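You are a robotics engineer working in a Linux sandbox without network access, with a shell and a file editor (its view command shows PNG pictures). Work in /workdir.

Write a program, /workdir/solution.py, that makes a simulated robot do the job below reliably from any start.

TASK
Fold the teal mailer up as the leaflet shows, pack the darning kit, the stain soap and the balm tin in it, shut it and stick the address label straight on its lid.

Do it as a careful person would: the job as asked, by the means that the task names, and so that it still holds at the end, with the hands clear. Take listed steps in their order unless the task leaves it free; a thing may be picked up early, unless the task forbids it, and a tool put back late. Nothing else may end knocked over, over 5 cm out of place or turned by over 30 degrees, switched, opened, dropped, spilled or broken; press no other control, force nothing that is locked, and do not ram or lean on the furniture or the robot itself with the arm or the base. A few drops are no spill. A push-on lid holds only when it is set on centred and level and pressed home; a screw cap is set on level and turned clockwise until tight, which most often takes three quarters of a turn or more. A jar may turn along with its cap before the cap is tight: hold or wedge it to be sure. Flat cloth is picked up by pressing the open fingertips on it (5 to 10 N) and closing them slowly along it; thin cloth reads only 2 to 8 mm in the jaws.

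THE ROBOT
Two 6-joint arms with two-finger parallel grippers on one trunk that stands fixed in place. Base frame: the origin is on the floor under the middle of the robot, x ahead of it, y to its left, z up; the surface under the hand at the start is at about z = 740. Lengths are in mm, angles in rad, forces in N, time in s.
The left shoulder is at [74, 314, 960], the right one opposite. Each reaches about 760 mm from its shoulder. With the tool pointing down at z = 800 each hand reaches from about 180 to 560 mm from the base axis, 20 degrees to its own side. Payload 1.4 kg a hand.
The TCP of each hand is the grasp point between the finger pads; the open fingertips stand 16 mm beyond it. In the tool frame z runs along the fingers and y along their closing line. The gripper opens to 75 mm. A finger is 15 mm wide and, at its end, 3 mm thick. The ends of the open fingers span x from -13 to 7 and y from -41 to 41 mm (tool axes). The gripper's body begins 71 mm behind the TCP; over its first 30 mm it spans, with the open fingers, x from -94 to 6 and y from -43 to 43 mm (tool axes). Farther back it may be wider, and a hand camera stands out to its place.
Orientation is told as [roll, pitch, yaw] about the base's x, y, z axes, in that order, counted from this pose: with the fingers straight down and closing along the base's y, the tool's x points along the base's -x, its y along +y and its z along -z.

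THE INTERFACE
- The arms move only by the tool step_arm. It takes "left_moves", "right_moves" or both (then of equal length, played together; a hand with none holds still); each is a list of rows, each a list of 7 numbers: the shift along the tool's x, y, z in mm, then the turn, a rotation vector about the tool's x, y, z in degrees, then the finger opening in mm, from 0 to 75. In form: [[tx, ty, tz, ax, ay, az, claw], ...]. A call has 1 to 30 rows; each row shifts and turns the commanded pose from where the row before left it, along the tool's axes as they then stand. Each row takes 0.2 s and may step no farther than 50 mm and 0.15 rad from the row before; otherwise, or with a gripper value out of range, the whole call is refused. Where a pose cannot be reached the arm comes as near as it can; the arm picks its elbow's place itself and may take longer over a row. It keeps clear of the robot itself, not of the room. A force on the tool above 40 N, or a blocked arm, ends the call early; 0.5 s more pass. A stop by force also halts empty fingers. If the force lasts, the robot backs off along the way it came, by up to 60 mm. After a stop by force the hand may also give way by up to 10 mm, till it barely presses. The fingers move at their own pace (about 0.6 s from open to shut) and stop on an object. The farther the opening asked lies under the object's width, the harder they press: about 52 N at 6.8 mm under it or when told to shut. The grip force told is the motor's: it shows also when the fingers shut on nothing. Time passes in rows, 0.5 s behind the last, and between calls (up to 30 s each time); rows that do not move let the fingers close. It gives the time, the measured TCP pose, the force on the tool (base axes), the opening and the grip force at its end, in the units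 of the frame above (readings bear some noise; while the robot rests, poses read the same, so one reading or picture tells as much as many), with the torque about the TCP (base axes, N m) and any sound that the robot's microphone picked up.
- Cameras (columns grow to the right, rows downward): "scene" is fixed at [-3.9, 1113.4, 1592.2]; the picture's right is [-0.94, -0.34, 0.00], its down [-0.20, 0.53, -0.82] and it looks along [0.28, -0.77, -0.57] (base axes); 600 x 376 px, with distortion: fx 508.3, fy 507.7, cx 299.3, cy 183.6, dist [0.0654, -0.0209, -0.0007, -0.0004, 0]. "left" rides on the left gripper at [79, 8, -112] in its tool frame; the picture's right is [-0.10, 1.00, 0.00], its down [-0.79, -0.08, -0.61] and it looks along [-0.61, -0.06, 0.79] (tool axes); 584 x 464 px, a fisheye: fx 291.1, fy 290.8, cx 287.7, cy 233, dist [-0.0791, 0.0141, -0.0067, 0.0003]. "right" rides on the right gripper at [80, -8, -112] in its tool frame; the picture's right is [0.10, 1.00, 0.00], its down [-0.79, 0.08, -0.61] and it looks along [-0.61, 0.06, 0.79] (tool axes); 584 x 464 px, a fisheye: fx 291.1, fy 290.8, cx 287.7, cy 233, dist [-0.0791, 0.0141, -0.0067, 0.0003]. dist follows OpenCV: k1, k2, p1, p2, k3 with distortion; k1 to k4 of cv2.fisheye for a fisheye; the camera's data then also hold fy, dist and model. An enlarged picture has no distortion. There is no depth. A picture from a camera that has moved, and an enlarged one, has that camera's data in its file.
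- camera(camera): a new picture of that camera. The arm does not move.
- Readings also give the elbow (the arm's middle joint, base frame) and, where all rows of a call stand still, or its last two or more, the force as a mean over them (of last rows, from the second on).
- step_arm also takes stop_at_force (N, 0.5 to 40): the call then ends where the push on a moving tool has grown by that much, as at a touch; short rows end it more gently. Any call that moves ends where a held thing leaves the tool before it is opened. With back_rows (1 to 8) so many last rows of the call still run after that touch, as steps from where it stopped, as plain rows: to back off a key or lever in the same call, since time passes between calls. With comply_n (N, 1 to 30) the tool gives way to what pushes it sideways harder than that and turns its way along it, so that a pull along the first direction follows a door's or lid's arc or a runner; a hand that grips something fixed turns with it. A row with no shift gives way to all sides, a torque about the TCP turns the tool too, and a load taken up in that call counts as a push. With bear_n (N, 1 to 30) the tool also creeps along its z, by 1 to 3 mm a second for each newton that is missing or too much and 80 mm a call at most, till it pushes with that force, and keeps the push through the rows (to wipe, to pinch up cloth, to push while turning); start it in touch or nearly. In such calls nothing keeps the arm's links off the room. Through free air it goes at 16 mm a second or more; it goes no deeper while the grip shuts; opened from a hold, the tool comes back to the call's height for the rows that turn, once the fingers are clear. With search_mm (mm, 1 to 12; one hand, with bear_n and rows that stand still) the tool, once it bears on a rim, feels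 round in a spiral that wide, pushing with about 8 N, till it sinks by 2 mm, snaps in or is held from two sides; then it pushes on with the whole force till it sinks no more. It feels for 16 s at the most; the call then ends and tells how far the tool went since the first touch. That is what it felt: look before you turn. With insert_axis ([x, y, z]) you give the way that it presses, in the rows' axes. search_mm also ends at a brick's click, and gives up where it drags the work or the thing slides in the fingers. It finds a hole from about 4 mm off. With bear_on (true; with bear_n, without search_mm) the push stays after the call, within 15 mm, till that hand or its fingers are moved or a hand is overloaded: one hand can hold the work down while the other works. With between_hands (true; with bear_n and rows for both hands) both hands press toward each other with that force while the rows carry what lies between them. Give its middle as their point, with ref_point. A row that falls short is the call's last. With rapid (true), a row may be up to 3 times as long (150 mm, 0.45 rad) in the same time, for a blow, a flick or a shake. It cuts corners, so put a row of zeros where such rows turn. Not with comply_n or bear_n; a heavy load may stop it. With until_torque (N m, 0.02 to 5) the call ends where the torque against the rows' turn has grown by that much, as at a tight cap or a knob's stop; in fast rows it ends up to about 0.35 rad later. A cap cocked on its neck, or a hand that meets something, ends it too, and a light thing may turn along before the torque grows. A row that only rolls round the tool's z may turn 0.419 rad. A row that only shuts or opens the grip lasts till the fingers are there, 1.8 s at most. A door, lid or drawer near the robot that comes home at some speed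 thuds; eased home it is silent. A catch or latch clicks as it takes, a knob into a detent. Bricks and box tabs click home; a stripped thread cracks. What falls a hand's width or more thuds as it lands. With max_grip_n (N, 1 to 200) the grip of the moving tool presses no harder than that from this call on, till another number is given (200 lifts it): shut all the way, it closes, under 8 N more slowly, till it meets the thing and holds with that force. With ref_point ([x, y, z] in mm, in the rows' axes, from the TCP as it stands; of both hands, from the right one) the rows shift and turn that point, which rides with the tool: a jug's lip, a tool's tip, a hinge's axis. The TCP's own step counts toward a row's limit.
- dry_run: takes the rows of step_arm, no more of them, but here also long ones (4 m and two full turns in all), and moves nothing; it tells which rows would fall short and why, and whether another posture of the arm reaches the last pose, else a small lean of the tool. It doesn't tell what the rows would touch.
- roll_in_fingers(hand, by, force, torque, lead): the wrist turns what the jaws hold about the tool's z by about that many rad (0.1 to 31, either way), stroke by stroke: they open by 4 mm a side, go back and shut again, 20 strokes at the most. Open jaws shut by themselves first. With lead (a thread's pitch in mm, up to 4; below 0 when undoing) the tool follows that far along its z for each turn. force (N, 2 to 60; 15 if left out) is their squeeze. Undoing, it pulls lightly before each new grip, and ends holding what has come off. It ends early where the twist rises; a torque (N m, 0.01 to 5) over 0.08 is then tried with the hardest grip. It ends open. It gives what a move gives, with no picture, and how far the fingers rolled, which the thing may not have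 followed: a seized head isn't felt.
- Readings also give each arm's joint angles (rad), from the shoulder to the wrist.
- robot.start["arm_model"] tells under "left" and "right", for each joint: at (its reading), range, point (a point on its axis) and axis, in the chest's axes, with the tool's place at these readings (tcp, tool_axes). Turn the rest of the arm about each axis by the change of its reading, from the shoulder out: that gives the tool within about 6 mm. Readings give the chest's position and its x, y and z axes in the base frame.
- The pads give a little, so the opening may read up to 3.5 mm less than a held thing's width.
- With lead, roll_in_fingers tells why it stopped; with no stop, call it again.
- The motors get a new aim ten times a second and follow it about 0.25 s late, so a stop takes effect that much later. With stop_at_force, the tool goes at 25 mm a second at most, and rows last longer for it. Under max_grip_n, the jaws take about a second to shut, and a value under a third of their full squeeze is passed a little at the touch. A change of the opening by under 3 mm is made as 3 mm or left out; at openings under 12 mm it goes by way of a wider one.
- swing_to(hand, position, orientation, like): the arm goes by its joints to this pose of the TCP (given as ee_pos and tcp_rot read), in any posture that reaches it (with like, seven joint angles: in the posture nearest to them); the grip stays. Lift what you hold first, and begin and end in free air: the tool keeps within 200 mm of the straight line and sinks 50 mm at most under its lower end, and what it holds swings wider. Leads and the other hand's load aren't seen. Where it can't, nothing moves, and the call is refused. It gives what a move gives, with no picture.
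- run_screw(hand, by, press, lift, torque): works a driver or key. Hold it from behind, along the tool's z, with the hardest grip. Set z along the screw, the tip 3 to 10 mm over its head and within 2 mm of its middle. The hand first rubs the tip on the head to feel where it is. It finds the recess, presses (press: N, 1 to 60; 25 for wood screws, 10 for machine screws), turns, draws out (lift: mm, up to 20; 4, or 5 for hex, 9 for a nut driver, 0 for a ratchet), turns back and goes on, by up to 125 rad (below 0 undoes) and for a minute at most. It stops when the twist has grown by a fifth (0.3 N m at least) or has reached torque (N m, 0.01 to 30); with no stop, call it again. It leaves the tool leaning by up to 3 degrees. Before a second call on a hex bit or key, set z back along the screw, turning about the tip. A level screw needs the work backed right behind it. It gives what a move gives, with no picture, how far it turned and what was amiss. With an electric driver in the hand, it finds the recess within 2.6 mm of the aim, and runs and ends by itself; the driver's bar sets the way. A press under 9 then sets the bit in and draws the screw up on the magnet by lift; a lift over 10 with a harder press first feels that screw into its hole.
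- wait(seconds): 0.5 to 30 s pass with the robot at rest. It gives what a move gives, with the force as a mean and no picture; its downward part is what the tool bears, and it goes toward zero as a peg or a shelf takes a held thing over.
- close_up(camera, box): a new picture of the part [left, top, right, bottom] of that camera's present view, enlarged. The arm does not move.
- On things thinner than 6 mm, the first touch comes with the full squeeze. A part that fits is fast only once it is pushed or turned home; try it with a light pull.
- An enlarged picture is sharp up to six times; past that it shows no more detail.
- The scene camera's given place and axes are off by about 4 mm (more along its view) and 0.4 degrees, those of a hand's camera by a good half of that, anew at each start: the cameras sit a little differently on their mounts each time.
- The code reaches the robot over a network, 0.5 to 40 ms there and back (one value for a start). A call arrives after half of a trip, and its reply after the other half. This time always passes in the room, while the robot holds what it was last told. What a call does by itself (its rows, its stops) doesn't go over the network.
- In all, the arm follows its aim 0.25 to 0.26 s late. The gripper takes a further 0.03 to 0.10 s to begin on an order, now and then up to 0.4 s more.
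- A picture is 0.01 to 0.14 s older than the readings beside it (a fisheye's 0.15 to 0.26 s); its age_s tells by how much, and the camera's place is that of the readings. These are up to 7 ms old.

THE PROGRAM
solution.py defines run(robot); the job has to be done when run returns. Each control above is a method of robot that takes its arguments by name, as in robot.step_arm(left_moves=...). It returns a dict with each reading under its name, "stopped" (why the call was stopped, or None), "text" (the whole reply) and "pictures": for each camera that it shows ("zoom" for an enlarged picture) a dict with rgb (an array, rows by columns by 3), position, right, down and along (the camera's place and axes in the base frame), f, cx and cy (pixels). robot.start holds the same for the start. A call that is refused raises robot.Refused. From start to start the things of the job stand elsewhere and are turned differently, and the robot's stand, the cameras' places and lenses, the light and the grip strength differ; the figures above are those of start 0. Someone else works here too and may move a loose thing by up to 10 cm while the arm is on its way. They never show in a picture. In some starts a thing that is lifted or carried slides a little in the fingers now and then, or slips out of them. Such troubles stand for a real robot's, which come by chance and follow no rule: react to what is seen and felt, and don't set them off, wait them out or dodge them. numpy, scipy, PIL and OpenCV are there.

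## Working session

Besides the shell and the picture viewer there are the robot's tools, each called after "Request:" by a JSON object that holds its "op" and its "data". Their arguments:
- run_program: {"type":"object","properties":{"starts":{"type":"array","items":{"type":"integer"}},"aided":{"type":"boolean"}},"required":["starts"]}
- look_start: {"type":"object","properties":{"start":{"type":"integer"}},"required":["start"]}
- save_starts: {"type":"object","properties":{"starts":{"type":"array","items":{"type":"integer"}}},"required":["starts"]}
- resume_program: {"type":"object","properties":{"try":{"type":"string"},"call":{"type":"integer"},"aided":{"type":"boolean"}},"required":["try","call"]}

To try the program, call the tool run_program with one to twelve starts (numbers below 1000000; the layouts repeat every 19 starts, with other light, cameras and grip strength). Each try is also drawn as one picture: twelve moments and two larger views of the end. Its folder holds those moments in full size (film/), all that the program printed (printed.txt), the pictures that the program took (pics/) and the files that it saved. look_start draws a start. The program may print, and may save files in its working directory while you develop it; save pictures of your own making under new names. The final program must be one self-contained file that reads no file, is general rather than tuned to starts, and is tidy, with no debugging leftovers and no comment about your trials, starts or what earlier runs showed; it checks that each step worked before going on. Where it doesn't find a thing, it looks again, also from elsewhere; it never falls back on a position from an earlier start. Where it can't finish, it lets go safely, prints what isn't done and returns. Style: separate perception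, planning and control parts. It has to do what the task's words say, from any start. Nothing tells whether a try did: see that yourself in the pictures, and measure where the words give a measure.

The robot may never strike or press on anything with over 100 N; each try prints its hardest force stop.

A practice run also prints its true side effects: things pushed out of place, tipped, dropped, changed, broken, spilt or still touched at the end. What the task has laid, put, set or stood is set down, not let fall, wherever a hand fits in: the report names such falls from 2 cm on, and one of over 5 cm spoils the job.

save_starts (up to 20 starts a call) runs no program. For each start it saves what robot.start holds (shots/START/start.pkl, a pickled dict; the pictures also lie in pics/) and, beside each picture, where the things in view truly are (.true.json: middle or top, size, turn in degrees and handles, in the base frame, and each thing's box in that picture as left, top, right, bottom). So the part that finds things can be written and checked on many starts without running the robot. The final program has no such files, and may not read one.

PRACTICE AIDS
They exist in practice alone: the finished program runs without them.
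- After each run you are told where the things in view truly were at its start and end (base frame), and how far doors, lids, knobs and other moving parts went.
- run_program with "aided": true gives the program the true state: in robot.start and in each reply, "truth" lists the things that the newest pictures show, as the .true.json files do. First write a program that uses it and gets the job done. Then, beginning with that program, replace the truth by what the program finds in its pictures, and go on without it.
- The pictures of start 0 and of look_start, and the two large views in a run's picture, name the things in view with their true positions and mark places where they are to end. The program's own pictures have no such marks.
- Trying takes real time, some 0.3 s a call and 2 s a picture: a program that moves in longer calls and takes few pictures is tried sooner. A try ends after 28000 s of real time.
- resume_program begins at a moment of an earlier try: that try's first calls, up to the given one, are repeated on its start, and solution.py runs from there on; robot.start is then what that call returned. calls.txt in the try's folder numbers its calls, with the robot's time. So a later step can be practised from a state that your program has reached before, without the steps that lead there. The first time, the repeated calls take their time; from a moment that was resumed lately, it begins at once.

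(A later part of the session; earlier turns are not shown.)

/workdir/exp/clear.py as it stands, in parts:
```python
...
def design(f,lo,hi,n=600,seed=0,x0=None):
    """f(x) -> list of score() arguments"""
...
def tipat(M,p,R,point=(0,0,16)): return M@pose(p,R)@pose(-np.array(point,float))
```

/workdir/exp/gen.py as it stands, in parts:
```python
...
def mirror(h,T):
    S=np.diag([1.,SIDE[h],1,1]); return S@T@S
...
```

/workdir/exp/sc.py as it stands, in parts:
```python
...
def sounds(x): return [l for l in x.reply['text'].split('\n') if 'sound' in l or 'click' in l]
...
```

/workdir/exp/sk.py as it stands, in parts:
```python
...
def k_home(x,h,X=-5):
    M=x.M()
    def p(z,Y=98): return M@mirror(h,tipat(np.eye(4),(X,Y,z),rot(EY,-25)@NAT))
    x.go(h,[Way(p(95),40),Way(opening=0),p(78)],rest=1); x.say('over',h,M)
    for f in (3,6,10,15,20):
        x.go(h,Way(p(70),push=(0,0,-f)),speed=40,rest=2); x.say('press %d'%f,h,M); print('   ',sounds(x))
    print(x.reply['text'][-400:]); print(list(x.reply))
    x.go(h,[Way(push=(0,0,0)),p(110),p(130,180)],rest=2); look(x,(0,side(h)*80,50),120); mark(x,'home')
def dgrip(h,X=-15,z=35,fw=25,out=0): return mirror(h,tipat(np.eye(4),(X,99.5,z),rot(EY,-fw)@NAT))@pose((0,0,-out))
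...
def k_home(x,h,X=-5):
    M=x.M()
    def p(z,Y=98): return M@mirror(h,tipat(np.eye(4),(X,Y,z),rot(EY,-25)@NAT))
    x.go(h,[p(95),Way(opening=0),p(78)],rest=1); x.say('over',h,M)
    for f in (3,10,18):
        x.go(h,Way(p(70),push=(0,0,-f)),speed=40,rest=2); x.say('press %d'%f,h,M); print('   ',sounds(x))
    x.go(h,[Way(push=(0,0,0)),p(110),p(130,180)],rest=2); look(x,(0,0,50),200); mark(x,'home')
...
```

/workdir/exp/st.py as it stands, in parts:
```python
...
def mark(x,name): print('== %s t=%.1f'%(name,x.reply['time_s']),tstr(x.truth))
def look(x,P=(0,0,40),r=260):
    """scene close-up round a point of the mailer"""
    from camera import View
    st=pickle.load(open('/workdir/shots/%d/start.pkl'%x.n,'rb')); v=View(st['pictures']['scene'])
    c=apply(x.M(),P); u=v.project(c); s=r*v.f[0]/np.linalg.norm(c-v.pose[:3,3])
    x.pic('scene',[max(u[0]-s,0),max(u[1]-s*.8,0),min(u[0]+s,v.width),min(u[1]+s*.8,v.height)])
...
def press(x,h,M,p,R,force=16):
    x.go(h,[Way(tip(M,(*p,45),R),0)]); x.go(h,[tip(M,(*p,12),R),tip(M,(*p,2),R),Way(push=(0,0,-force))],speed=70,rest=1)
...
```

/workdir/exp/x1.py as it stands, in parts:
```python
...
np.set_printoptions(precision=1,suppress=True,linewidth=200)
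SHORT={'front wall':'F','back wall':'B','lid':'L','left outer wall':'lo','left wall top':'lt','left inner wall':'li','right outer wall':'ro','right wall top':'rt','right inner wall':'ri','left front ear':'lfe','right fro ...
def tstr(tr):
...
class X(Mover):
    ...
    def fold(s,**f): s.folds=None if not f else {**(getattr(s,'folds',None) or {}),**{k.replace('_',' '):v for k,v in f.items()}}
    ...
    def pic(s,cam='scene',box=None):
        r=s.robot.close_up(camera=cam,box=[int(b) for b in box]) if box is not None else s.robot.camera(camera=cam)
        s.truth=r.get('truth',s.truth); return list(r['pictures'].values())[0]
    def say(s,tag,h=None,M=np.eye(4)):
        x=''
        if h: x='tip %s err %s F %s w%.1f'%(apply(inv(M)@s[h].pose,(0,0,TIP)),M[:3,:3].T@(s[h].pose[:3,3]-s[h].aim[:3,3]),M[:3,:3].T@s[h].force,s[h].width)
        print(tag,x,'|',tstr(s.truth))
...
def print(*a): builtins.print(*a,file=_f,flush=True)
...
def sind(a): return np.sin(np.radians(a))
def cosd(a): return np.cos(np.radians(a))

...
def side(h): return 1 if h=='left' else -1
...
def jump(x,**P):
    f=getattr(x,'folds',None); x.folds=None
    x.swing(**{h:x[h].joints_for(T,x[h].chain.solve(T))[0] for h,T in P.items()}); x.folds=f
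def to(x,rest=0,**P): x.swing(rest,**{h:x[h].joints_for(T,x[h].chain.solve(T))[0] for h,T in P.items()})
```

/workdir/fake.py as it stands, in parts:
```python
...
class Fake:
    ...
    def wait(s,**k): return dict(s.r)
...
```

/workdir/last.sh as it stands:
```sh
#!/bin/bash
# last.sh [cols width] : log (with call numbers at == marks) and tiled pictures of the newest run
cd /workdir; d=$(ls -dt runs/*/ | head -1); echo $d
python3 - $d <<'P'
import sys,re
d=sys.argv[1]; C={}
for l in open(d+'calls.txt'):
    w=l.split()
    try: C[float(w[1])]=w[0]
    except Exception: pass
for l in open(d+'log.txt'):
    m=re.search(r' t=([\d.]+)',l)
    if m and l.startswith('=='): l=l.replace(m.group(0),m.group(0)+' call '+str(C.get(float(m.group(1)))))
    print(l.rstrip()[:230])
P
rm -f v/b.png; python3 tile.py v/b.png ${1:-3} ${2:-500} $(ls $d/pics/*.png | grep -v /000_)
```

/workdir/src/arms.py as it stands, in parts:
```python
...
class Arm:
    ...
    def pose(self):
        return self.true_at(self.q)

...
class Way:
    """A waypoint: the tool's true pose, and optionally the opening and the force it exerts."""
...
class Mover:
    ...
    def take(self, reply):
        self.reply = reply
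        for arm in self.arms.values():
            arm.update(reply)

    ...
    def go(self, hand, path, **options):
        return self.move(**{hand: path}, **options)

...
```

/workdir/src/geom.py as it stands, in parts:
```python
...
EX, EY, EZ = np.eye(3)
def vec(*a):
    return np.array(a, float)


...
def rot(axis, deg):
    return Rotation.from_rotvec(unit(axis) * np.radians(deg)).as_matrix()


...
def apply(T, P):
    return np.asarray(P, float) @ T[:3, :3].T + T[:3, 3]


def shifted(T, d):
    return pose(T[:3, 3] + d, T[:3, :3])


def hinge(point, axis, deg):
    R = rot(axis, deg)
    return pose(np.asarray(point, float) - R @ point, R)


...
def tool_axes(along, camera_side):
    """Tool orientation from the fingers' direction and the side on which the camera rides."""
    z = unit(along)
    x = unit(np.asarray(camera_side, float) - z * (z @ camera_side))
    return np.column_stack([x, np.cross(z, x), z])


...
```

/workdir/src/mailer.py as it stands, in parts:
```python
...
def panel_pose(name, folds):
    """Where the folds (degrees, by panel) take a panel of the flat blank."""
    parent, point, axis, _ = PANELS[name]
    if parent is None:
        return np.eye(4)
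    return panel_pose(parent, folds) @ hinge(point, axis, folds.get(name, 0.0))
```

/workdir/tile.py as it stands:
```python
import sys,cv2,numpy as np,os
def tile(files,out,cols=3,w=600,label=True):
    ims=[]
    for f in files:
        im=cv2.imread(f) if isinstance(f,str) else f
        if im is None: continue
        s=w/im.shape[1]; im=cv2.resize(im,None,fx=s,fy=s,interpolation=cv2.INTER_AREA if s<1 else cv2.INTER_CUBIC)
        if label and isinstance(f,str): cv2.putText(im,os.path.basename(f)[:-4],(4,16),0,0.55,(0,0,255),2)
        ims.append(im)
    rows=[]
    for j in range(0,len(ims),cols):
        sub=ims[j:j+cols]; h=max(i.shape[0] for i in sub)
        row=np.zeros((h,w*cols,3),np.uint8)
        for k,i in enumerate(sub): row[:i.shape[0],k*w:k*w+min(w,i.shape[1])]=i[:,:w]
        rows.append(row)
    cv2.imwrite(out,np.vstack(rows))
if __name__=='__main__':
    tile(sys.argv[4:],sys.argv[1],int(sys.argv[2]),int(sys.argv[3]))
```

View /workdir/v/b.png

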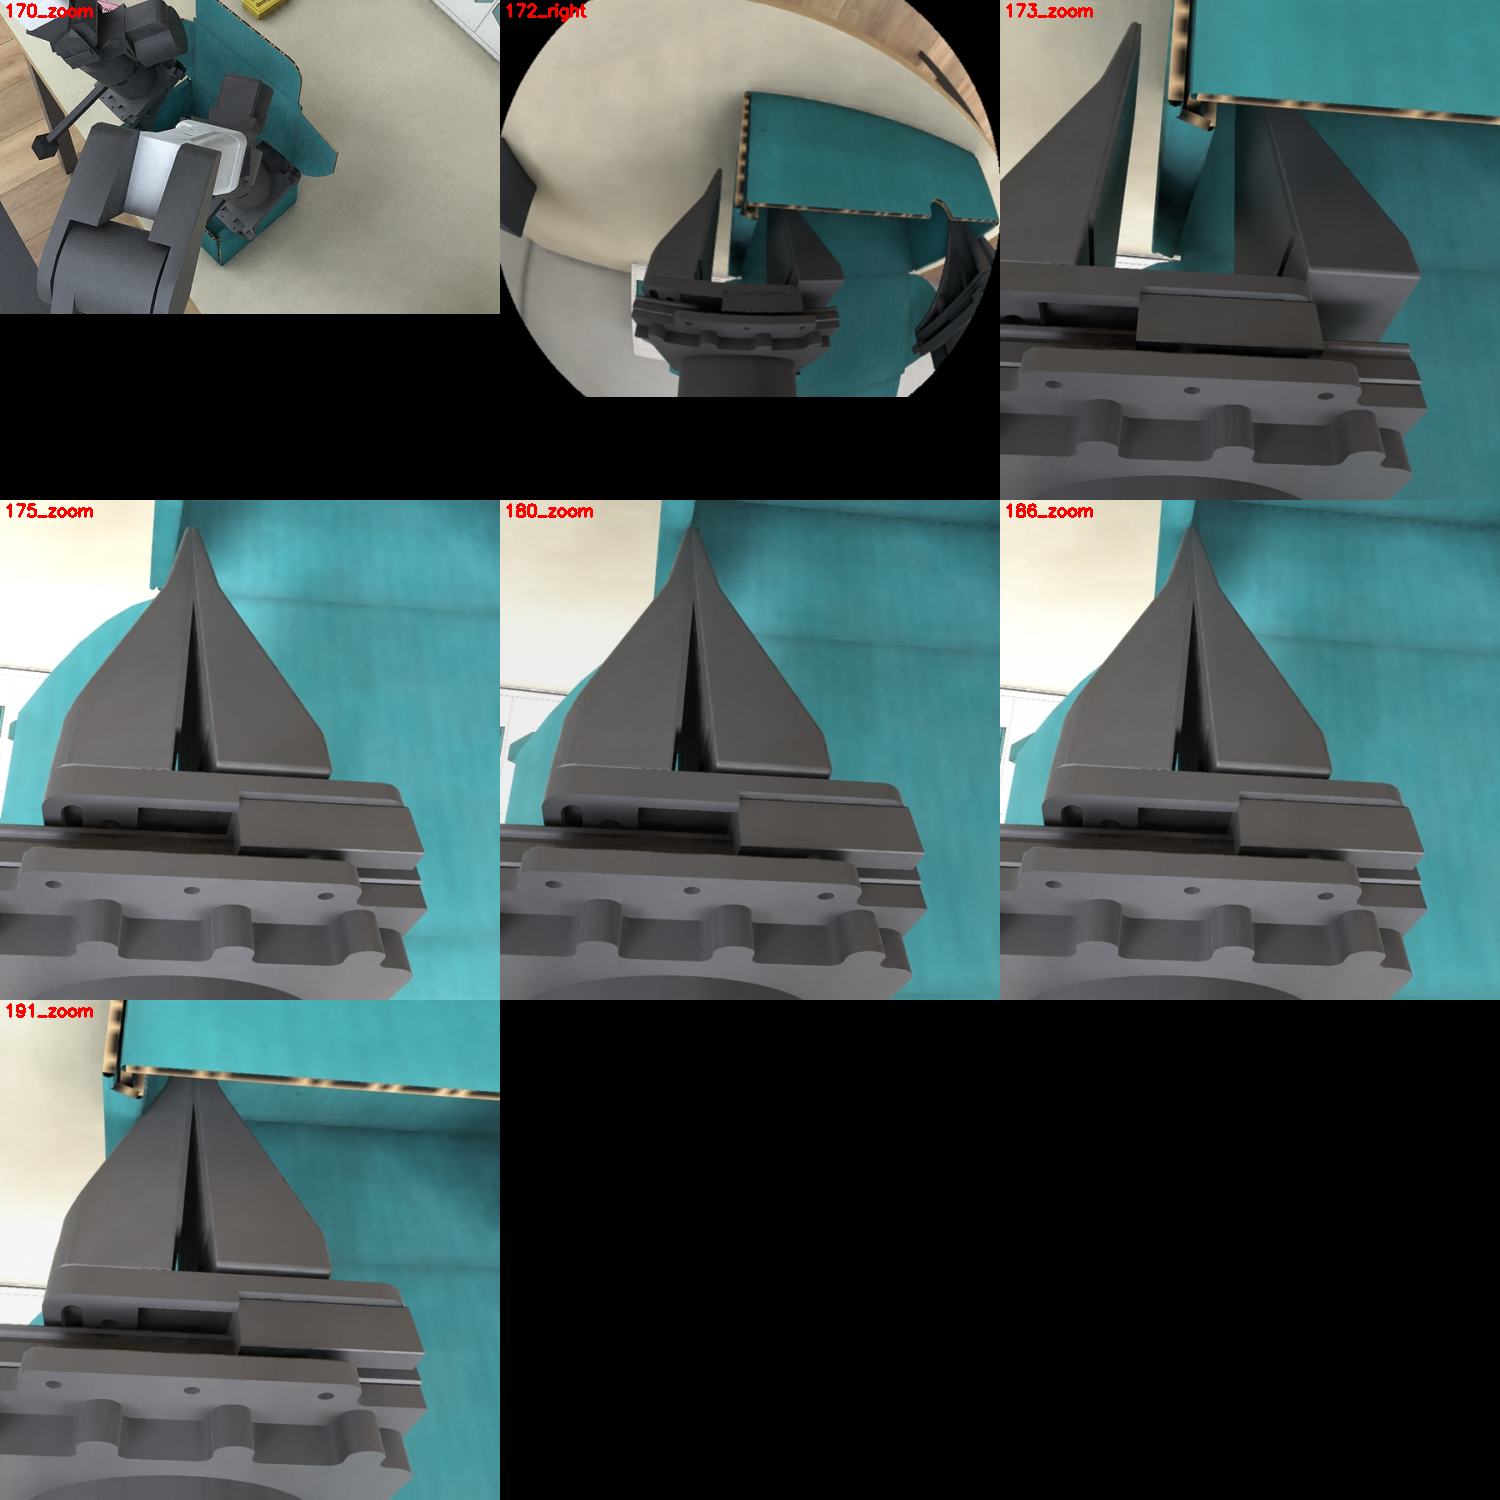

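```bash
cd /workdir; cat > solution.py <<'E'
import sys; sys.path.insert(0,'/workdir/exp')
from sk import *
def s2(x,t,h): print(t,'w%.1f g%.1f'%(x[h].width,x.reply[h+'_grasp_force']),'ro,rt,ri',[ang(x,n) for n in ('ro','rt','ri')],sounds(x))
def run(robot):
    x=X(robot); h='right'
    if FAKE:
        x.goal=G=pose((401,59,740),rot(EZ,9)); jump(x,left=G@dgrip('left'),right=G@dgrip(h,-20,15,22))
    x.pic("scene",[200,150,400,330]); M=x.M(); A=x[h].pose
    for g in (6,10,14,20):
        x.go(h,Way(A,opening=18,push=(0,0,0)),rest=3,max_grip_n=g); s2(x,'open',h)
        x.go(h,Way(opening=0),rest=10,max_grip_n=g); s2(x,'grip %d'%g,h)
        x.take(x.robot.wait(seconds=3)); s2(x,'wait',h)
        x.go(h,Way(shifted(A,(0,0,-8)),push=(0,0,-min(1.5*g,22))),rest=3); s2(x,'down',h); x.say('',h,M)
        x.go(h,Way(x[h].pose,push=(0,0,0)),rest=1)
    x.go(h,Way(A,opening=18,push=(0,0,0)),rest=3,max_grip_n=200); s2(x,'open',h)
E
python3 fake.py
```

```text
[] {'right finger table': -8.0}
[] {'right finger table': -20.0}
[] {'right finger table': -6.0}
[] {'right finger table': -22.0}
[] {'right finger table': -8.0}
ok 19 calls 39 s
```

Request:
{"op": "resume_program", "data": {"try": "066_start9", "call": 127, "aided": true}}

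```text
start 9: the program ran to its end; ended at 333 s after 22 calls; force stops 0; side effects: care parcel left side is still touched; care parcel left inner is still touched; picture: runs/069_start9/film.png
truly, at the start (base frame, mm): teal mailer middle [436.0, 37.0, 741.0], turned -104.0 degrees; darning kit middle [434.0, 381.0, 748.0], turned -53.0 degrees; teal mailer inside top [440.0, 36.0, 743.0], turned -104.0 degrees; stain soap middle [655.0, 276.0, 748.0], turned -172.0 degrees; balm tin middle [629.0, 367.0, 748.0], turned 85.0 degrees; address label middle [432.0, -355.0, 815.0], turned -90.0 degrees; teal mailer left front ear middle [373.0, 185.0, 741.0], turned to -0.0 degrees (shut 90.0, open 0.0); label feeder middle [470.0, -354.0, 777.0], turned -90.0 degrees; teal mailer left wall top middle [478.0, 207.0, 741.0], turned to 0.0 degrees (shut 90.0, open 0.0); teal mailer left inner wall middle [486.0, 243.0, 741.0], turned to 0.0 degrees (shut 90.0, open 0.0); teal mailer left outer wall middle [469.0, 171.0, 741.0], turned to 0.0 degrees (shut 90.0, open 0.0); teal mailer front wall middle [341.0, 60.0, 741.0], turned to 0.0 degrees (shut 90.0, open 0.0); teal mailer right inner wall middle [385.0, -168.0, 741.0], turned to 0.0 degrees (shut 90.0, open 0.0); teal mailer left back ear middle [560.0, 139.0, 741.0], turned to 0.0 degrees (shut 90.0, open 0.0); teal mailer right wall top middle [394.0, -133.0, 741.0], turned to 0.0 degrees (shut 90.0, open 0.0); teal mailer right front ear middle [311.0, -65.0, 741.0], turned to -0.0 degrees (shut 90.0, open 0.0)
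truly, at the end (base frame, mm): teal mailer middle [402.0, 60.0, 742.0], turned -81.0 degrees; darning kit middle [434.0, 381.0, 748.0], turned -53.0 degrees; stain soap middle [655.0, 276.0, 748.0], turned -172.0 degrees; balm tin middle [629.0, 367.0, 748.0], turned 85.0 degrees; address label middle [432.0, -355.0, 815.0], turned -90.0 degrees; teal mailer right front ear middle [382.0, -44.0, 775.0], turned to 89.6 degrees (shut 90.0, open 0.0); teal mailer left front ear middle [352.0, 154.0, 775.0], turned to 89.6 degrees (shut 90.0, open 0.0); teal mailer right inner wall middle [417.0, -35.0, 777.0], turned to 98.9 degrees (shut 90.0, open 0.0); teal mailer right outer wall middle [418.0, -42.0, 776.0], turned to 89.7 degrees (shut 90.0, open 0.0); teal mailer left outer wall middle [387.0, 163.0, 776.0], turned to 89.7 degrees (shut 90.0, open 0.0); teal mailer left inner wall middle [388.0, 156.0, 775.0], turned to 86.1 degrees (shut 90.0, open 0.0); teal mailer left wall top middle [387.0, 159.0, 809.0], turned to 94.3 degrees (shut 90.0, open 0.0); teal mailer right wall top middle [417.0, -39.0, 810.0], turned to 80.4 degrees (shut 90.0, open 0.0); teal mailer left back ear middle [423.0, 165.0, 775.0], turned to 89.6 degrees (shut 90.0, open 0.0); teal mailer front wall middle [338.0, 51.0, 775.0], turned to 89.1 degrees (shut 90.0, open 0.0); teal mailer left lid wing middle [445.0, 185.0, 873.0], turned to 12.0 degrees (shut 90.0, open 0.0)
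truly, parts that move: teal mailer left front ear turns from 90 (shut) to 0 (open) degrees: -0 at the start, -0 to 89.6 on the way, 89.6 at the end; teal mailer left wall top turns from 90 (shut) to 0 (open) degrees: 0 at the start, 0 to 94.3 on the way, 94.3 at the end; teal mailer left inner wall turns from 90 (shut) to 0 (open) degrees: 0 at the start, 0 to 86.3 on the way, 86.1 at the end; teal mailer left outer wall turns from 90 (shut) to 0 (open) degrees: 0 at the start, 0 to 89.7 on the way, 89.7 at the end; teal mailer front wall turns from 90 (shut) to 0 (open) degrees: 0 at the start, 0 to 89.1 on the way, 89.1 at the end; teal mailer right inner wall turns from 90 (shut) to 0 (open) degrees: 0 at the start, 0 to 110.2 on the way, 98.9 at the end; teal mailer left back ear turns from 90 (shut) to 0 (open) degrees: 0 at the start, 0 to 89.6 on the way, 89.6 at the end; teal mailer right wall top turns from 90 (shut) to 0 (open) degrees: 0 at the start, 0 to 80.7 on the way, 80.4 at the end
```

```bash
cd /workdir; cut -c1-120 $(ls -dt runs/*/ | head -1)log.txt
```

```text
open w17.6 g0.0 ro,rt,ri [89.9, 69.4, 109.3] []
grip 6 w8.9 g19.3 ro,rt,ri [90.2, 69.8, 110.2] []
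wait w8.9 g18.8 ro,rt,ri [90.2, 69.8, 110.2] []
down w8.9 g18.9 ro,rt,ri [90.3, 70.2, 109.9] []
 tip [-16.2 -99.7  21.7] err [-1.3 -0.8  6. ] F [-0.3 -0.3 13.1] w8.9 | [402.0, 60.0, 741.0] 9 t0 F=87.1 lbe=89.5 lfe=89
open w17.9 g0.1 ro,rt,ri [89.9, 69.4, 109.2] []
grip 10 w9.2 g7.1 ro,rt,ri [90.2, 69.8, 110.2] []
wait w9.2 g6.2 ro,rt,ri [90.2, 69.8, 110.2] []
down w9.4 g8.2 ro,rt,ri [90.2, 80.2, 100.1] ['heard: click, click']
 tip [ -18.5 -100.     9.4] err [-3.4 -1.  -6.1] F [ 0.8 -0.  10.5] w9.4 | [402.0, 60.0, 741.0] 9 t0 F=88.1 lbe=89.6 lfe
open w18.2 g0.1 ro,rt,ri [89.7, 80.0, 99.3] []
grip 14 w8.8 g31.1 ro,rt,ri [90.0, 80.5, 99.9] []
wait w8.8 g31.1 ro,rt,ri [90.0, 80.5, 99.9] []
down w8.8 g31.1 ro,rt,ri [90.3, 80.5, 99.9] []
 tip [-18.9 -99.8  18. ] err [-3.8 -0.8  2.4] F [-0.8 -0.7 22.4] w8.8 | [402.0, 60.0, 741.0] 9 t0 F=88.9 lbe=89.6 lfe=89
open w17.8 g0.1 ro,rt,ri [89.7, 80.2, 99.1] []
grip 20 w9.0 g18.4 ro,rt,ri [90.3, 80.7, 99.6] []
wait w9.0 g18.7 ro,rt,ri [90.2, 80.7, 99.6] []
down w9.1 g19.3 ro,rt,ri [90.3, 80.7, 99.6] []
 tip [ -18.6 -101.3   17.2] err [-3.5 -2.3  1.6] F [-1.2 -1.1 22.3] w9.1 | [402.0, 60.0, 741.0] 9 t0 F=89 lbe=89.6 lfe=8
open w17.8 g0.0 ro,rt,ri [89.7, 80.4, 98.9] []
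```

```bash
cd /workdir
cat > exp/sl.py <<'E'
from sk import *
BOX={'front':88,'back':89,**{f'{h} {n}':90 for h in HANDS for n in ('outer','top','inner','front ear','back ear')}}
def l_seat(x,h,M,X=-20):
    for i in range(6):
        x.go(h,[Way(opening=20,push=(0,0,0)),M@dgrip(h,X,28,22)],rest=1,max_grip_n=10)
        x.go(h,Way(opening=0),rest=9); g=x.reply[h+'_grasp_force']; heard=sounds(x)
        if not heard: x.go(h,Way(M@dgrip(h,X,18,22),push=(0,0,-15)),rest=2,speed=30); heard=sounds(x)
        print('seat',g,x[h].width,heard,[ang(x,h[0]+n) for n in 'oti'])
        if heard: break
    x.go(h,[Way(x[h].pose,push=(0,0,0)),Way(opening=30)],rest=1,max_grip_n=200)
def tuckgrip(h,phi,t,lam,Y=50,w=10,cam=1,yaw=0):
    """left-side pose; the tuck lies between the fingers, the tips at its crease; lam = forward lean of the hand"""
    c=apply(panel_pose('tuck',{'back':90,'lid':phi,'tuck':t}),(257,Y,1.5))
    return mirror(h,tipat(np.eye(4),c,rot(EY,-lam)@rot(EX,-yaw)@tool_axes((0,0,-1),(0,cam,0))))
def wingtip(h,a,w,pitch=35,yaw=0,cam=1,z=125,rho=42,off=3,phi=0):
    p=apply(hinge((64,0,70),EY,-phi),(64-rho*sind(a)+off*cosd(a),92+rho*cosd(a)+off*sind(a),z))
    R=rot(EY,-phi)@rot(EZ,yaw)@tool_axes((0,-cosd(pitch),-sind(pitch)),(0,0,cam))
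    return mirror(h,tipat(np.eye(4),p,R,(0,-np.sign(R[0,1])*w/2,16)))
E
cat > t.py <<'E'
import sys,os; os.makedirs('/tmp/fake',exist_ok=True); os.chdir('/tmp/fake'); sys.path.insert(0,'/workdir/exp')
from sl import *
import builtins; print=builtins.print
from clear import design
for cam in (1,-1):
    def f(v):
        M=pose((v[0],v[1],740),rot(EZ,v[2])); L=(M@dgrip('left',v[5],35,v[6]),9)
        return [(M,{**BOX,'lid':p,'tuck':t},{'right':(M@tuckgrip('right',p,t,t+p+8*(t>0)+0,v[3],10,cam,v[4]),10),'left':L},('tuck','lid','left outer','left top','left inner','left front ear','left back ear')) for p,t in ((0,0),(-8,50),(-12,95))]
    design(f,[380,0,-15,0,0,-30,10],[430,90,25,70,45,10,35],400)
    def f(v):
        M=pose((v[0],v[1],740),rot(EZ,v[2])); L=(M@dgrip('left',-15,35,25),9)
        return [(M,{**BOX,'tuck':90,'right wing':a},{'right':(M@wingtip('right',a,w,v[3],v[4],cam),w),'left':L},('right wing','lid','left outer','left top','left inner','left front ear','left back ear')) for a,w in ((0,30),(60,60),(100,60),(140,36),(175,6))]
    design(f,[380,0,-15,0,-10],[430,90,25,55,10],300)
E
python3 t.py
```

```text
Traceback (most recent call last):
  File "/workdir/t.py", line 9, in <module>
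    design(f,[380,0,-15,0,0,-30,10],[430,90,25,70,45,10,35],400)
    ~~~~~~^^^^^^^^^^^^^^^^^^^^^^^^^^^^^^^^^^^^^^^^^^^^^^^^^^^^^^
  File "/workdir/exp/clear.py", line 102, in design
    v=val(x,best[0]-2)
  File "/workdir/exp/clear.py", line 95, in val
    for a in f(x):
             ~^^^
  File "/workdir/t.py", line 8, in f
    return [(M,{**BOX,'lid':p,'tuck':t},{'right':(M@tuckgrip('right',p,t,t+p+8*(t>0)+0,v[3],10,cam,v[4]),10),'left':L},('tuck','lid','left outer','left top','left inner','left front ear','left back ear')) for p,t in ((0,0),(-8,50),(-12,95))]
                                                    ~~~~~~~~^^^^^^^^^^^^^^^^^^^^^^^^^^^^^^^^^^^^^^^^^^^^
  File "/workdir/exp/sl.py", line 13, in tuckgrip
    c=apply(panel_pose('tuck',{'back':90,'lid':phi,'tuck':t}),(257,Y,1.5))
            ^^^^^^^^^^
NameError: name 'panel_pose' is not defined
```

```bash
cd /workdir; sed -i '1a from mailer import panel_pose' exp/sl.py; time python3 t.py
```

```text
[423.43, 90.0, -15.0, 29.34, 29.76, -20.04, 33.05] [(16, 'right stretched'), (21, 'left/front'), (16, 'right j4')]
[380.0, 0.0, 23.99, 43.76, 10.0] [(15, 'left/tuck'), (15, 'left/tuck'), (15, 'left/tuck'), (15, 'left/tuck'), (15, 'left/tuck')]
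[410.04, 71.82, 13.76, 33.12, 34.42, -11.0, 34.99] [(13, 'right j4'), (18, 'right/tuck'), (13, 'right/right wing')]
[409.3, 12.42, -9.06, 4.05, 7.4] [(15, 'left/tuck'), (15, 'left/tuck'), (15, 'left/tuck'), (15, 'left/tuck'), (15, 'left/tuck')]
real	0m9.497s
user	0m9.542s
sys	0m0.089s
```

```bash
cd /workdir; tail -2 runs/069_start9/calls.txt | cut -c1-100; cat >> exp/sl.py <<'E'
def l_tuck(x,h,hold=8):
    M=x.M(); x.fold(**{k.replace(' ','_'):v for k,v in BOX.items()})
    def g(p,t,lam,w=10,out=0): return Way(M@tuckgrip(h,p,t,lam,35,w,1,25)@pose((0,0,-out)),w)
    x.go(h,[Way(M@dgrip(h,-20,150,22),40)]); to(x,**{h:g(0,0,0,40,75).T})
    x.go(h,[g(0,0,0,40),g(0,0,0,10)],rest=1); x.say('tuck in',h,M); x.fold()
    for P in ([g(-3,20,28)],[g(-6,50,54)],[g(-10,75,75),g(-12,95,93)]):
        x.go(h,P,rest=2); x.say('tuck',h,M)
    look(x,(0,0,120),220)
    x.go(h,[g(-5,70,68),g(0,50,52,30),g(0,50,52,30,80)],rest=2); x.say('tuck free',h,M); mark(x,'tuck broken')
    def a(t,w,lam=10,r=42,off=3):
        p=apply(panel_pose('tuck',{'back':90,'tuck':t}),(255+r,35,-off)); R=rot(EY,-lam)@rot(EX,-20)@tool_axes((0,0,-1),(0,1,0))
        return Way(M@mirror(h,tipat(np.eye(4),p,R,(0,-np.sign(R[0,1])*w/2,16))),w)
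    x.go(h,[a(45,60,30,85,10),a(40,60,15,50,30)],rest=1)
    for P in ([a(55,60),a(90,65,5)],[a(115,62,5),a(140,42,3)],[a(160,22,0),a(178,0,0)]):
        x.go(h,P,rest=2,speed=70); x.say('tuck over',h,M)
    look(x,(0,0,120),220); x.take(x.robot.wait(seconds=hold))
    x.go(h,[a(140,42,3),a(110,62,5),a(85,65,5),a(85,65,5,42,40)],rest=3); look(x,(0,0,120),220); mark(x,'tuck done')
def l_wing(x,h,hold=8,pitch=35):
    M=x.M(); x.fold(tuck=90,**{k.replace(' ','_'):v for k,v in BOX.items()})
    def a(t,w,**k): return Way(M@wingtip(h,t,w,pitch,5,1,**k),w)
    x.go(h,[Way(shifted(x[h].aim,M[:3,:3]@vec(0,side(h)*150,0)))]); to(x,**{h:a(0,30,rho=100,off=20).T}); x.go(h,a(0,30,off=15),rest=1); x.fold()
    for P in ([a(15,35)],[a(35,45)],[a(60,60),a(100,62)],[a(140,42)],[a(160,22),a(178,0)]):
        x.go(h,P,rest=2,speed=70); x.say('wing',h,M)
    look(x,(0,0,120),220); x.take(x.robot.wait(seconds=hold))
    x.go(h,[a(140,42),a(110,62),a(85,65),a(85,65,off=70)],rest=3); look(x,(0,0,120),220); mark(x,'wing done')
E
cat > solution.py <<'E'
import sys; sys.path.insert(0,'/workdir/exp')
from sl import *
def run(robot):
    x=X(robot); h='right'
    if FAKE:
        x.goal=G=pose((402,60,740),rot(EZ,9)); jump(x,left=G@dgrip('left'),right=G@dgrip(h,-20,15,22))
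    x.pic("scene",[200,150,400,330]); x.Mw=M=x.M()
    x.go(h,Way(opening=30)); k_home(x,h)
    x.go('left',Way(push=(0,0,-22)))
    l_tuck(x,h); l_wing(x,h)
E
sed -i "s/'lid':'L',/'lid':'L','tuck flap':'T',/" exp/x1.py; python3 fake.py
```

```text
148 331.1 s step_arm
149 332.6 s step_arm
FAIL TypeError("unsupported operand type(s) for +: 'NoneType' and 'float'") [('solution.py', 10), ('sl.py', 23), ('x1.py', 99)]
```

```bash
cd /workdir; sed -i 's/to(x,\*\*{h:g(0,0,0,40,75).T})/to(x,**{h:g(0,0,10,40,70).T})/; s/x.go(h,\[g(0,0,0,40),g(0,0,0,10)\]/x.go(h,[g(0,0,10,40),g(0,0,8,14)]/' exp/sl.py; python3 fake.py
```

```text
[('l_tuck', 24)] {'right finger/tuck': -8.0}
[('l_tuck', 26)] {'arms wrist-finger': 23.0}
[('l_tuck', 26)] {'arms wrist-finger': 15.0}
[('l_tuck', 26)] {'arms wrist-finger': 14.0}
[('l_tuck', 28)] {'arms wrist-finger': 15.0}
FAIL Trouble('the right hand cannot reach [ 488.   33. 1013.] [ 0.7  0.8  0.6  1.3  1.4 -1.1]') [('solution.py', 10), ('sl.py', 32)]
```

```bash
cd /workdir; cat >> exp/sl.py <<'E'
def tucktip(h,t,w,lam=10,r=42,off=3,Y=35,yaw=20,phi=0):
    p=apply(panel_pose('tuck',{'back':90,'lid':phi,'tuck':t}),(255+r,Y,-off)); R=rot(EY,-lam)@rot(EX,-yaw)@tool_axes((0,0,-1),(0,1,0))
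    return mirror(h,tipat(np.eye(4),p,R,(0,-np.sign(R[0,1])*w/2,16)))
E
cat > t.py <<'E'
import sys,os; os.makedirs('/tmp/fake',exist_ok=True); os.chdir('/tmp/fake'); sys.path.insert(0,'/workdir/exp')
from sl import *
import builtins; print=builtins.print
from clear import design
TT=('tuck','lid','left outer','left top','left inner','left front ear','left back ear')
for seed in (0,1):
    def f(v):
        M=pose((v[0],v[1],740),rot(EZ,v[2])); L=(M@dgrip('left',v[5],35,v[6]),9)
        A=[(M,{**BOX,'lid':p,'tuck':t},{'right':(M@tuckgrip('right',p,t,t+p+8,v[3],10,1,v[4])@pose((0,0,-o)),10),'left':L},TT) for p,t,o in ((0,0,70),(-8,50,0),(-12,95,0))]
        return A+[(M,{**BOX,'tuck':tt},{'right':(M@tucktip('right',t,w,lam,r,off,v[3],v[7]),w),'left':L},TT) for tt,t,w,lam,r,off in ((45,45,60,v[8],55,15),(90,90,65,v[9],42,3),(140,140,42,v[9],42,3))]
    design(f,[350,0,-15,0,0,-30,10,0,0,0],[430,90,25,70,45,10,35,45,40,15],600,seed)
E
time python3 t.py
```

```text
[428.04, 90.0, -15.0, 29.73, 26.86, -25.96, 31.64, 33.42, 38.55, 10.61] [(17, 'left/front'), (17, 'left/front'), (17, 'left/front'), (17, 'left/front'), (17, 'left/front'), (17, 'left/front')]
[430.0, 90.0, 8.49, 23.1, 43.95, -17.56, 33.38, 39.67, 33.81, 8.14] [(14, 'right stretched'), (14, 'right/tuck'), (14, 'right j4'), (22, 'left/front'), (15, 'left/tuck'), (21, 'left/tuck')]
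real	0m11.193s
user	0m11.136s
sys	0m0.062s
```

```bash
cd /workdir; cat >> exp/sl.py <<'E'
def l_tuck(x,h,hold=8):
    M=x.M(); x.fold(**{k.replace(' ','_'):v for k,v in BOX.items()})
    def g(p,t,lam,w=10,out=0): return Way(M@tuckgrip(h,p,t,lam,30,w,1,30)@pose((0,0,-out)),w)
    to(x,**{h:shifted(g(0,0,10,40,70).T,M[:3,:3]@vec(-30,side(h)*40,0))})
    x.go(h,[g(0,0,10,40,70),g(0,0,10,40),g(0,0,8,14)],rest=1); x.say('tuck in',h,M); x.fold()
    for P in ([g(-3,20,28)],[g(-6,50,54)],[g(-10,75,75),g(-12,95,93)]):
        x.go(h,P,rest=2); x.say('tuck',h,M)
    look(x,(0,0,120),220)
    x.go(h,[g(-5,70,68),g(0,50,52,30),g(0,50,52,30,85)],rest=2); x.say('tuck free',h,M); mark(x,'tuck broken')
    def a(t,w,lam=10,r=42,off=3): return Way(M@tucktip(h,t,w,lam,r,off,30,33),w)
    x.fold(tuck=50,**{k.replace(' ','_'):v for k,v in BOX.items()})
    x.go(h,[a(48,40,48,95,25),a(45,50,38,55,20)],rest=1); x.fold()
    for P in ([a(55,60,30),a(90,65)],[a(115,62),a(140,42)],[a(160,22,5),a(178,0,0)]):
        x.go(h,P,rest=2,speed=70); x.say('tuck over',h,M)
    look(x,(0,0,120),220); x.take(x.robot.wait(seconds=hold))
    x.go(h,[a(140,42),a(110,62),a(85,65,15),a(85,65,25,42,35)],rest=3); look(x,(0,0,120),220); mark(x,'tuck done')
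E
cat > solution.py <<'E'
import sys; sys.path.insert(0,'/workdir/exp')
from sl import *
def run(robot):
    x=X(robot); h='right'
    if FAKE:
        x.goal=G=pose((402,60,740),rot(EZ,9)); jump(x,left=G@dgrip('left'),right=G@dgrip(h,-20,15,22))
    x.pic("scene",[200,150,400,330]); x.Mw=M=x.M()
    x.go(h,Way(opening=30)); k_home(x,h)
    x.goal=G=pose((428,88,740),rot(EZ,-10)); x.go('left',[Way(G@dgrip('left'),push=(0,0,-2)),Way(push=(0,0,-22))],speed=60,turn=20,rest=2); look(x,(0,0,120),220); mark(x,'placed')
    l_tuck(x,h); l_wing(x,h)
E
python3 fake.py
```

```text
[('l_tuck', 52)] {'right finger/tuck': -9.0}
[('l_tuck', 59)] {'left wrist/tuck': -6.0}
FAIL Trouble('the right hand cannot reach [ 490. -113.  874.] [0.1 0.6 1.9 0.2 0.7 2.1]') [('solution.py', 10), ('sl.py', 40)]
```

```bash
cd /workdir; cat > solution.py <<'E'
import sys; sys.path.insert(0,'/workdir/exp')
from sl import *
def run(robot):
    x=X(robot); h='right'
    if FAKE:
        x.goal=G=pose((402,60,740),rot(EZ,9)); jump(x,left=G@dgrip('left'),right=G@dgrip(h,-20,15,22))
    x.pic("scene",[200,150,400,330]); x.Mw=M=x.M()
    x.go(h,Way(opening=30)); k_home(x,h); mark(x,'both locked')
    D=dgrip('left',-22,35,33)
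    x.go('left',[Way(push=(0,0,0)),Way(opening=25),M@D],rest=1); x.go('left',Way(opening=0),rest=2)
    x.goal=G=pose((428,88,740),rot(EZ,-10)); x.go('left',[Way(G@D,push=(0,0,-2)),Way(push=(0,0,-22))],speed=60,turn=20,rest=2); look(x,(0,0,120),220); mark(x,'placed')
    l_tuck(x,h)
    x.goal=G=pose((400,40,740),rot(EZ,15)); x.go(h,shifted(x[h].aim,(-30,-150,0))); x.go('left',[Way(push=(0,0,-2)),G@D,Way(push=(0,0,-22))],speed=60,turn=20,rest=2); look(x,(0,0,120),220); mark(x,'placed')
    l_wing(x,h)
E
sed -i 's/x.go(h,\[Way(shifted(x\[h\].aim,M\[:3,:3\]@vec(0,side(h)\*150,0)))\]); to(x/to(x/' exp/sl.py; python3 fake.py
```

```text
[('l_tuck', 51)] {'left finger/left front ear': -2.0, 'left finger/left outer': -5.0, 'left finger/left top': -4.0, 'left finger/left inner': -5.0}
[('l_tuck', 52)] {'left finger/left front ear': -2.0, 'left finger/left outer': -5.0, 'left finger/left top': -4.0, 'left finger/left inner': -5.0, 'right finger/tuck': -9.0}
[('l_tuck', 59)] {'left finger/left front ear': -2.0, 'left finger/left outer': -5.0, 'left finger/left top': -4.0, 'left finger/left inner': -5.0}
[('l_wing', 40)] {'left finger/left front ear': -2.0, 'left finger/left outer': -5.0, 'left finger/left top': -4.0, 'left finger/left inner': -5.0}
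FAIL Trouble('the right hand cannot reach [ 541. -116.  874.] [ 0.1  1.7 -0.1  1.8  0.6  1.3]') [('solution.py', 14), ('sl.py', 40)]
```

```bash
cd /workdir; cat > t.py <<'E'
import sys,os; os.makedirs('/tmp/fake',exist_ok=True); os.chdir('/tmp/fake'); sys.path.insert(0,'/workdir/exp')
from sl import *
import builtins; print=builtins.print
from clear import design
TT=('right wing','lid','left outer','left top','left inner','left front ear','left back ear')
for cam in (1,-1):
    def f(v):
        M=pose((v[0],v[1],740),rot(EZ,v[2])); L=(M@dgrip('left',-22,35,33),9)
        return [(M,{**BOX,'tuck':90,'right wing':a},{'right':(M@wingtip('right',a,w,v[3],v[4],cam,rho=rho,off=off),w),'left':L},TT) for a,w,rho,off in ((0,10,70,20),(0,10,42,15),(60,60,42,3),(100,60,42,3),(140,36,42,3),(175,6,42,3))]
    design(f,[350,-20,-20,0,-15],[430,90,25,55,15],400)
E
time python3 t.py
```

```text
[368.86, -19.86, 14.08, 41.22, 3.98] [(17, 'left/tuck'), (17, 'left/tuck'), (17, 'left/tuck'), (17, 'left/tuck'), (17, 'left/tuck'), (17, 'left/tuck')]
[399.13, 85.8, -8.67, 4.0, 2.71] [(16, 'right j5'), (17, 'left/tuck'), (17, 'left/tuck'), (16, 'right j4'), (17, 'left/tuck'), (16, 'right/tuck')]
real	0m7.779s
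user	0m7.789s
sys	0m0.051s
```

```bash
cd /workdir; sed -i 's/pose((400,40,740),rot(EZ,15))/pose((372,-10,740),rot(EZ,12))/; s/shifted(x\[h\].aim,(-30,-150,0))/shifted(x[h].aim,(-50,-220,0))/' solution.py; sed -i 's/def l_wing(x,h,hold=8,pitch=35)/def l_wing(x,h,hold=8,pitch=40)/; s/a(0,30,rho=100,off=20).T}); x.go(h,a(0,30,off=15),rest=1)/a(0,10,rho=85,off=15).T}); x.go(h,a(0,10,off=15),rest=1)/; s/a(15,35)\],\[a(35,45)/a(15,10)],[a(35,30)/' exp/sl.py; python3 fake.py | grep -v "left finger/left"
```

```text
ok 40 calls 72 s
```

Request:
{"op": "resume_program", "data": {"try": "069_start9", "call": 149, "aided": true}}

```text
start 9: the program ran to its end; ended at 419 s after 41 calls; force stops 0; side effects: care parcel left side is still touched; care parcel left inner is still touched; picture: runs/070_start9/film.png
truly, at the start (base frame, mm): teal mailer middle [436.0, 37.0, 741.0], turned -104.0 degrees; darning kit middle [434.0, 381.0, 748.0], turned -53.0 degrees; teal mailer inside top [440.0, 36.0, 743.0], turned -104.0 degrees; stain soap middle [655.0, 276.0, 748.0], turned -172.0 degrees; balm tin middle [629.0, 367.0, 748.0], turned 85.0 degrees; address label middle [432.0, -355.0, 815.0], turned -90.0 degrees; teal mailer left front ear middle [373.0, 185.0, 741.0], turned to -0.0 degrees (shut 90.0, open 0.0); label feeder middle [470.0, -354.0, 777.0], turned -90.0 degrees; teal mailer left wall top middle [478.0, 207.0, 741.0], turned to 0.0 degrees (shut 90.0, open 0.0); teal mailer left inner wall middle [486.0, 243.0, 741.0], turned to 0.0 degrees (shut 90.0, open 0.0); teal mailer left outer wall middle [469.0, 171.0, 741.0], turned to 0.0 degrees (shut 90.0, open 0.0); teal mailer front wall middle [341.0, 60.0, 741.0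], turned to 0.0 degrees (shut 90.0, open 0.0); teal mailer right inner wall middle [385.0, -168.0, 741.0], turned to 0.0 degrees (shut 90.0, open 0.0); teal mailer left back ear middle [560.0, 139.0, 741.0], turned to 0.0 degrees (shut 90.0, open 0.0); teal mailer right wall top middle [394.0, -133.0, 741.0], turned to 0.0 degrees (shut 90.0, open 0.0); teal mailer right front ear middle [311.0, -65.0, 741.0], turned to -0.0 degrees (shut 90.0, open 0.0)
truly, at the end (base frame, mm): teal mailer middle [362.0, -14.0, 742.0], turned -81.0 degrees; darning kit middle [434.0, 381.0, 748.0], turned -53.0 degrees; teal mailer inside top [366.0, -14.0, 743.0], turned -81.0 degrees; stain soap middle [655.0, 276.0, 748.0], turned -172.0 degrees; balm tin middle [629.0, 367.0, 748.0], turned 85.0 degrees; address label middle [432.0, -355.0, 815.0], turned -90.0 degrees; teal mailer left front ear middle [312.0, 79.0, 774.0], turned to 89.8 degrees (shut 90.0, open 0.0); teal mailer left outer wall middle [346.0, 88.0, 776.0], turned to 90.3 degrees (shut 90.0, open 0.0); teal mailer left inner wall middle [347.0, 81.0, 775.0], turned to 86.4 degrees (shut 90.0, open 0.0); teal mailer left wall top middle [347.0, 84.0, 809.0], turned to 94.0 degrees (shut 90.0, open 0.0); teal mailer right lid wing middle [435.0, -121.0, 873.0], turned to 10.2 degrees (shut 90.0, open 0.0); teal mailer front wall middle [298.0, -24.0, 775.0], turned to 89.4 degrees (shut 90.0, open 0.0); teal mailer left lid wing middle [398.0, 110.0, 872.0], turned to 12.0 degrees (shut 90.0, open 0.0); teal mailer right wall top middle [377.0, -113.0, 810.0], turned to 88.1 degrees (shut 90.0, open 0.0); teal mailer back wall middle [425.0, -4.0, 776.0], turned to 91.1 degrees (shut 90.0, open 0.0); teal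 mailer right outer wall middle [378.0, -117.0, 776.0], turned to 89.6 degrees (shut 90.0, open 0.0)
truly, parts that move: teal mailer left front ear turns from 90 (shut) to 0 (open) degrees: -0 at the start, -0 to 89.9 on the way, 89.8 at the end; teal mailer left wall top turns from 90 (shut) to 0 (open) degrees: 0 at the start, 0 to 94.3 on the way, 94 at the end; teal mailer left inner wall turns from 90 (shut) to 0 (open) degrees: 0 at the start, 0 to 86.9 on the way, 86.4 at the end; teal mailer left outer wall turns from 90 (shut) to 0 (open) degrees: 0 at the start, 0 to 90.3 on the way, 90.3 at the end; teal mailer front wall turns from 90 (shut) to 0 (open) degrees: 0 at the start, 0 to 89.4 on the way, 89.4 at the end; teal mailer right inner wall turns from 90 (shut) to 0 (open) degrees: 0 at the start, 0 to 110.2 on the way, 91.4 at the end; teal mailer left back ear turns from 90 (shut) to 0 (open) degrees: 0 at the start, 0 to 89.9 on the way, 89.8 at the end; teal mailer right wall top turns from 90 (shut) to 0 (open) degrees: 0 at the start, 0 to 89 on the way, 88.1 at the end
```

```bash
cd /workdir; ./last.sh 3 450 | sed -E 's/ (lbe|lfe|rbe|rfe|li|lo|lt)=[-0-9.]+//g' | cut -c1-200
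```

```text
runs/070_start9/
over tip [ -4.7 -94.4  83.8] err [0.  2.2 4.7] F [0.1 0.5 1.2] w0.0 | [402.0, 60.0, 742.0] 9 t0 F=89.1 ri=98.9 ro=89.7 rt=80.4 rw=-1.4
press 3 tip [-10.3 -97.3  69.9] err [-5.2 -0.6 -0.1] F [0.1 0.3 6.2] w0.0 | [402.0, 60.0, 741.0] 9 t0 F=89.1 ri=98.6 ro=90.3 rt=80.7 rw=-1.4
    []
press 10 tip [-11.1 -98.   68.7] err [-5.8 -1.2 -1.2] F [-0.9 -0.2 10.3] w0.0 | [402.0, 60.0, 741.0] 9 t0 F=89.1 ri=98.6 ro=90.3 rt=80.7 rw=-1.4
    []
press 18 tip [-13.2 -99.5  66.4] err [-7.9 -2.7 -3.5] F [-0.6  0.5 16.8] w0.0 | [402.0, 60.0, 741.0] 9 t0 F=89.1 ri=91.4 ro=89.9 rt=89 rw=-1.4
    []
== home t=346.6 call 157 [402.0, 60.0, 742.0] 9 t0 B=89.1 F=89.2 lw=12 rt=88.1 rw=-1.4
== both locked t=346.6 call 157 [402.0, 60.0, 742.0] 9 t0 B=89.1 F=89.2 lw=12 rt=88.1 rw=-1.4
== placed t=354.1 call 160 [424.0, 87.0, 742.0] -10 t0 B=89.2 F=89.3 lw=12 rt=88.1 rw=-1.4
tuck in tip [ 62.2 -28.1 198.7] err [-2.1  1.8  4.1] F [-2.9 -2.  -0.5] w14.4 | [424.0, 87.0, 742.0] -10 t0 F=89.3 L=2.1 lw=12 rw=-1.4
tuck tip [ 60.8 -29.1 194.1] err [-8.5  0.9  0.1] F [0.9 2.  2.7] w9.4 | [424.0, 87.0, 742.0] -10 t0 F=89.3 L=3.8 T=14.8 lw=12 rw=-1.4
tuck tip [ 70.9 -28.8 194.9] err [-4.4  1.1  1.7] F [-1.1 -0.   1.2] w9.1 | [424.0, 87.0, 742.0] -10 t0 F=89.3 L=-1.1 T=48.3 lw=12 rw=-1.4
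tuck tip [ 82.3 -25.8 194.7] err [-5.1  4.1  4.5] F [-2.4 -1.1  1.4] w8.9 | [424.0, 87.0, 742.0] -10 t0 F=89.3 L=-5.4 T=92.4 lw=12 rw=-1.4
tuck free tip [  4.2 -68.6 241.3] err [-0.2  3.7  2. ] F [1.8 2.  0.5] w29.5 | [425.0, 87.0, 742.0] -10 t0 B=88.8 F=89.3 L=0.6 T=46.6 lw=12 rw=-1.4
== tuck broken t=367.4 call 168 [425.0, 87.0, 742.0] -10 t0 B=88.8 F=89.3 L=0.6 T=46.6 lw=12 rw=-1.4
tuck over tip [ 56.4 -24.3 215.9] err [ 1.9  5.4 12.9] F [-2.7 -3.  -0.1] w63.6 | [425.0, 87.0, 741.0] -10 t0 B=90.2 F=89.4 L=6.2 T=58.7 lw=12 rw=-1.4
tuck over tip [ 63.9 -19.  197.5] err [ 8.7 10.2 29.9] F [2.5 1.2 7.2] w41.9 | [425.0, 87.0, 741.0] -10 t0 B=91.1 F=89.4 L=8.8 T=47 lw=12 rw=-1.4
tuck over tip [ 70.8 -18.1 192.8] err [11.4 10.8 41.3] F [-3.3 -4.6  5.9] w0.0 | [425.0, 87.0, 741.0] -10 t0 B=90.6 F=89.4 L=-3.4 T=46.6 lw=12 rw=-1.4
== tuck done t=385.7 call 176 [425.0, 87.0, 742.0] -10 t0 B=91.1 F=89.4 L=1.5 T=46.3 lw=12
   STOP None ["left hand out of reach, approached as far as the arm can: row 20 (row 20: the arm would meet the robot's body; short by 7.0 mm and 0.017 rad)"]
== placed t=392.4 call 178 [377.0, -5.0, 742.0] 13 t1 B=91 F=89.4 L=1.5 lw=12 rw=-1.3
wing tip [  63.9 -131.9  123.5] err [ 2.7  1.9 -1.5] F [ 4.9 -2.2 -1. ] w9.6 | [377.0, -5.0, 743.0] 13 t1 F=89.4 lw=12 ro=89.6 rt=88.1 rw=8
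wing tip [  63.1 -131.   124. ] err [ 5.5 -1.5 -0.9] F [ 4.  -2.6 -0.4] w29.9 | [376.0, -6.0, 743.0] 12 t1 F=89.4 lw=12 ro=89.6 rt=88.1 rw=13.7
wing tip [  71.7 -107.7  130.4] err [ 17.4 -17.    5.6] F [ 6.7 -6.3 -0.2] w62.8 | [373.0, -7.0, 743.0] 11 t1 F=89.4 L=10.5 lw=12 rt=88.1 rw=21.5
wing tip [ 69.9 -77.1 129.4] err [ 13.2 -13.2   4.5] F [ 5.3 -6.2  0.6] w41.3 | [372.0, -6.0, 742.0] 11 t0 F=89.4 L=10.7 lw=12 rt=88.1 rw=27
wing tip [ 64.7 -57.9 129.2] err [ 4.6 -7.6  4.3] F [-1.4 -3.3  0.4] w0.0 | [372.0, -5.0, 742.0] 12 t0 F=89.4 L=7 T=46.1 rt=88.1 rw=23.4
== wing done t=418.9 call 190 [362.0, -14.0, 742.0] 9 t0 B=91.1 F=89.4 lw=12 rt=88.1 rw=10.2
```

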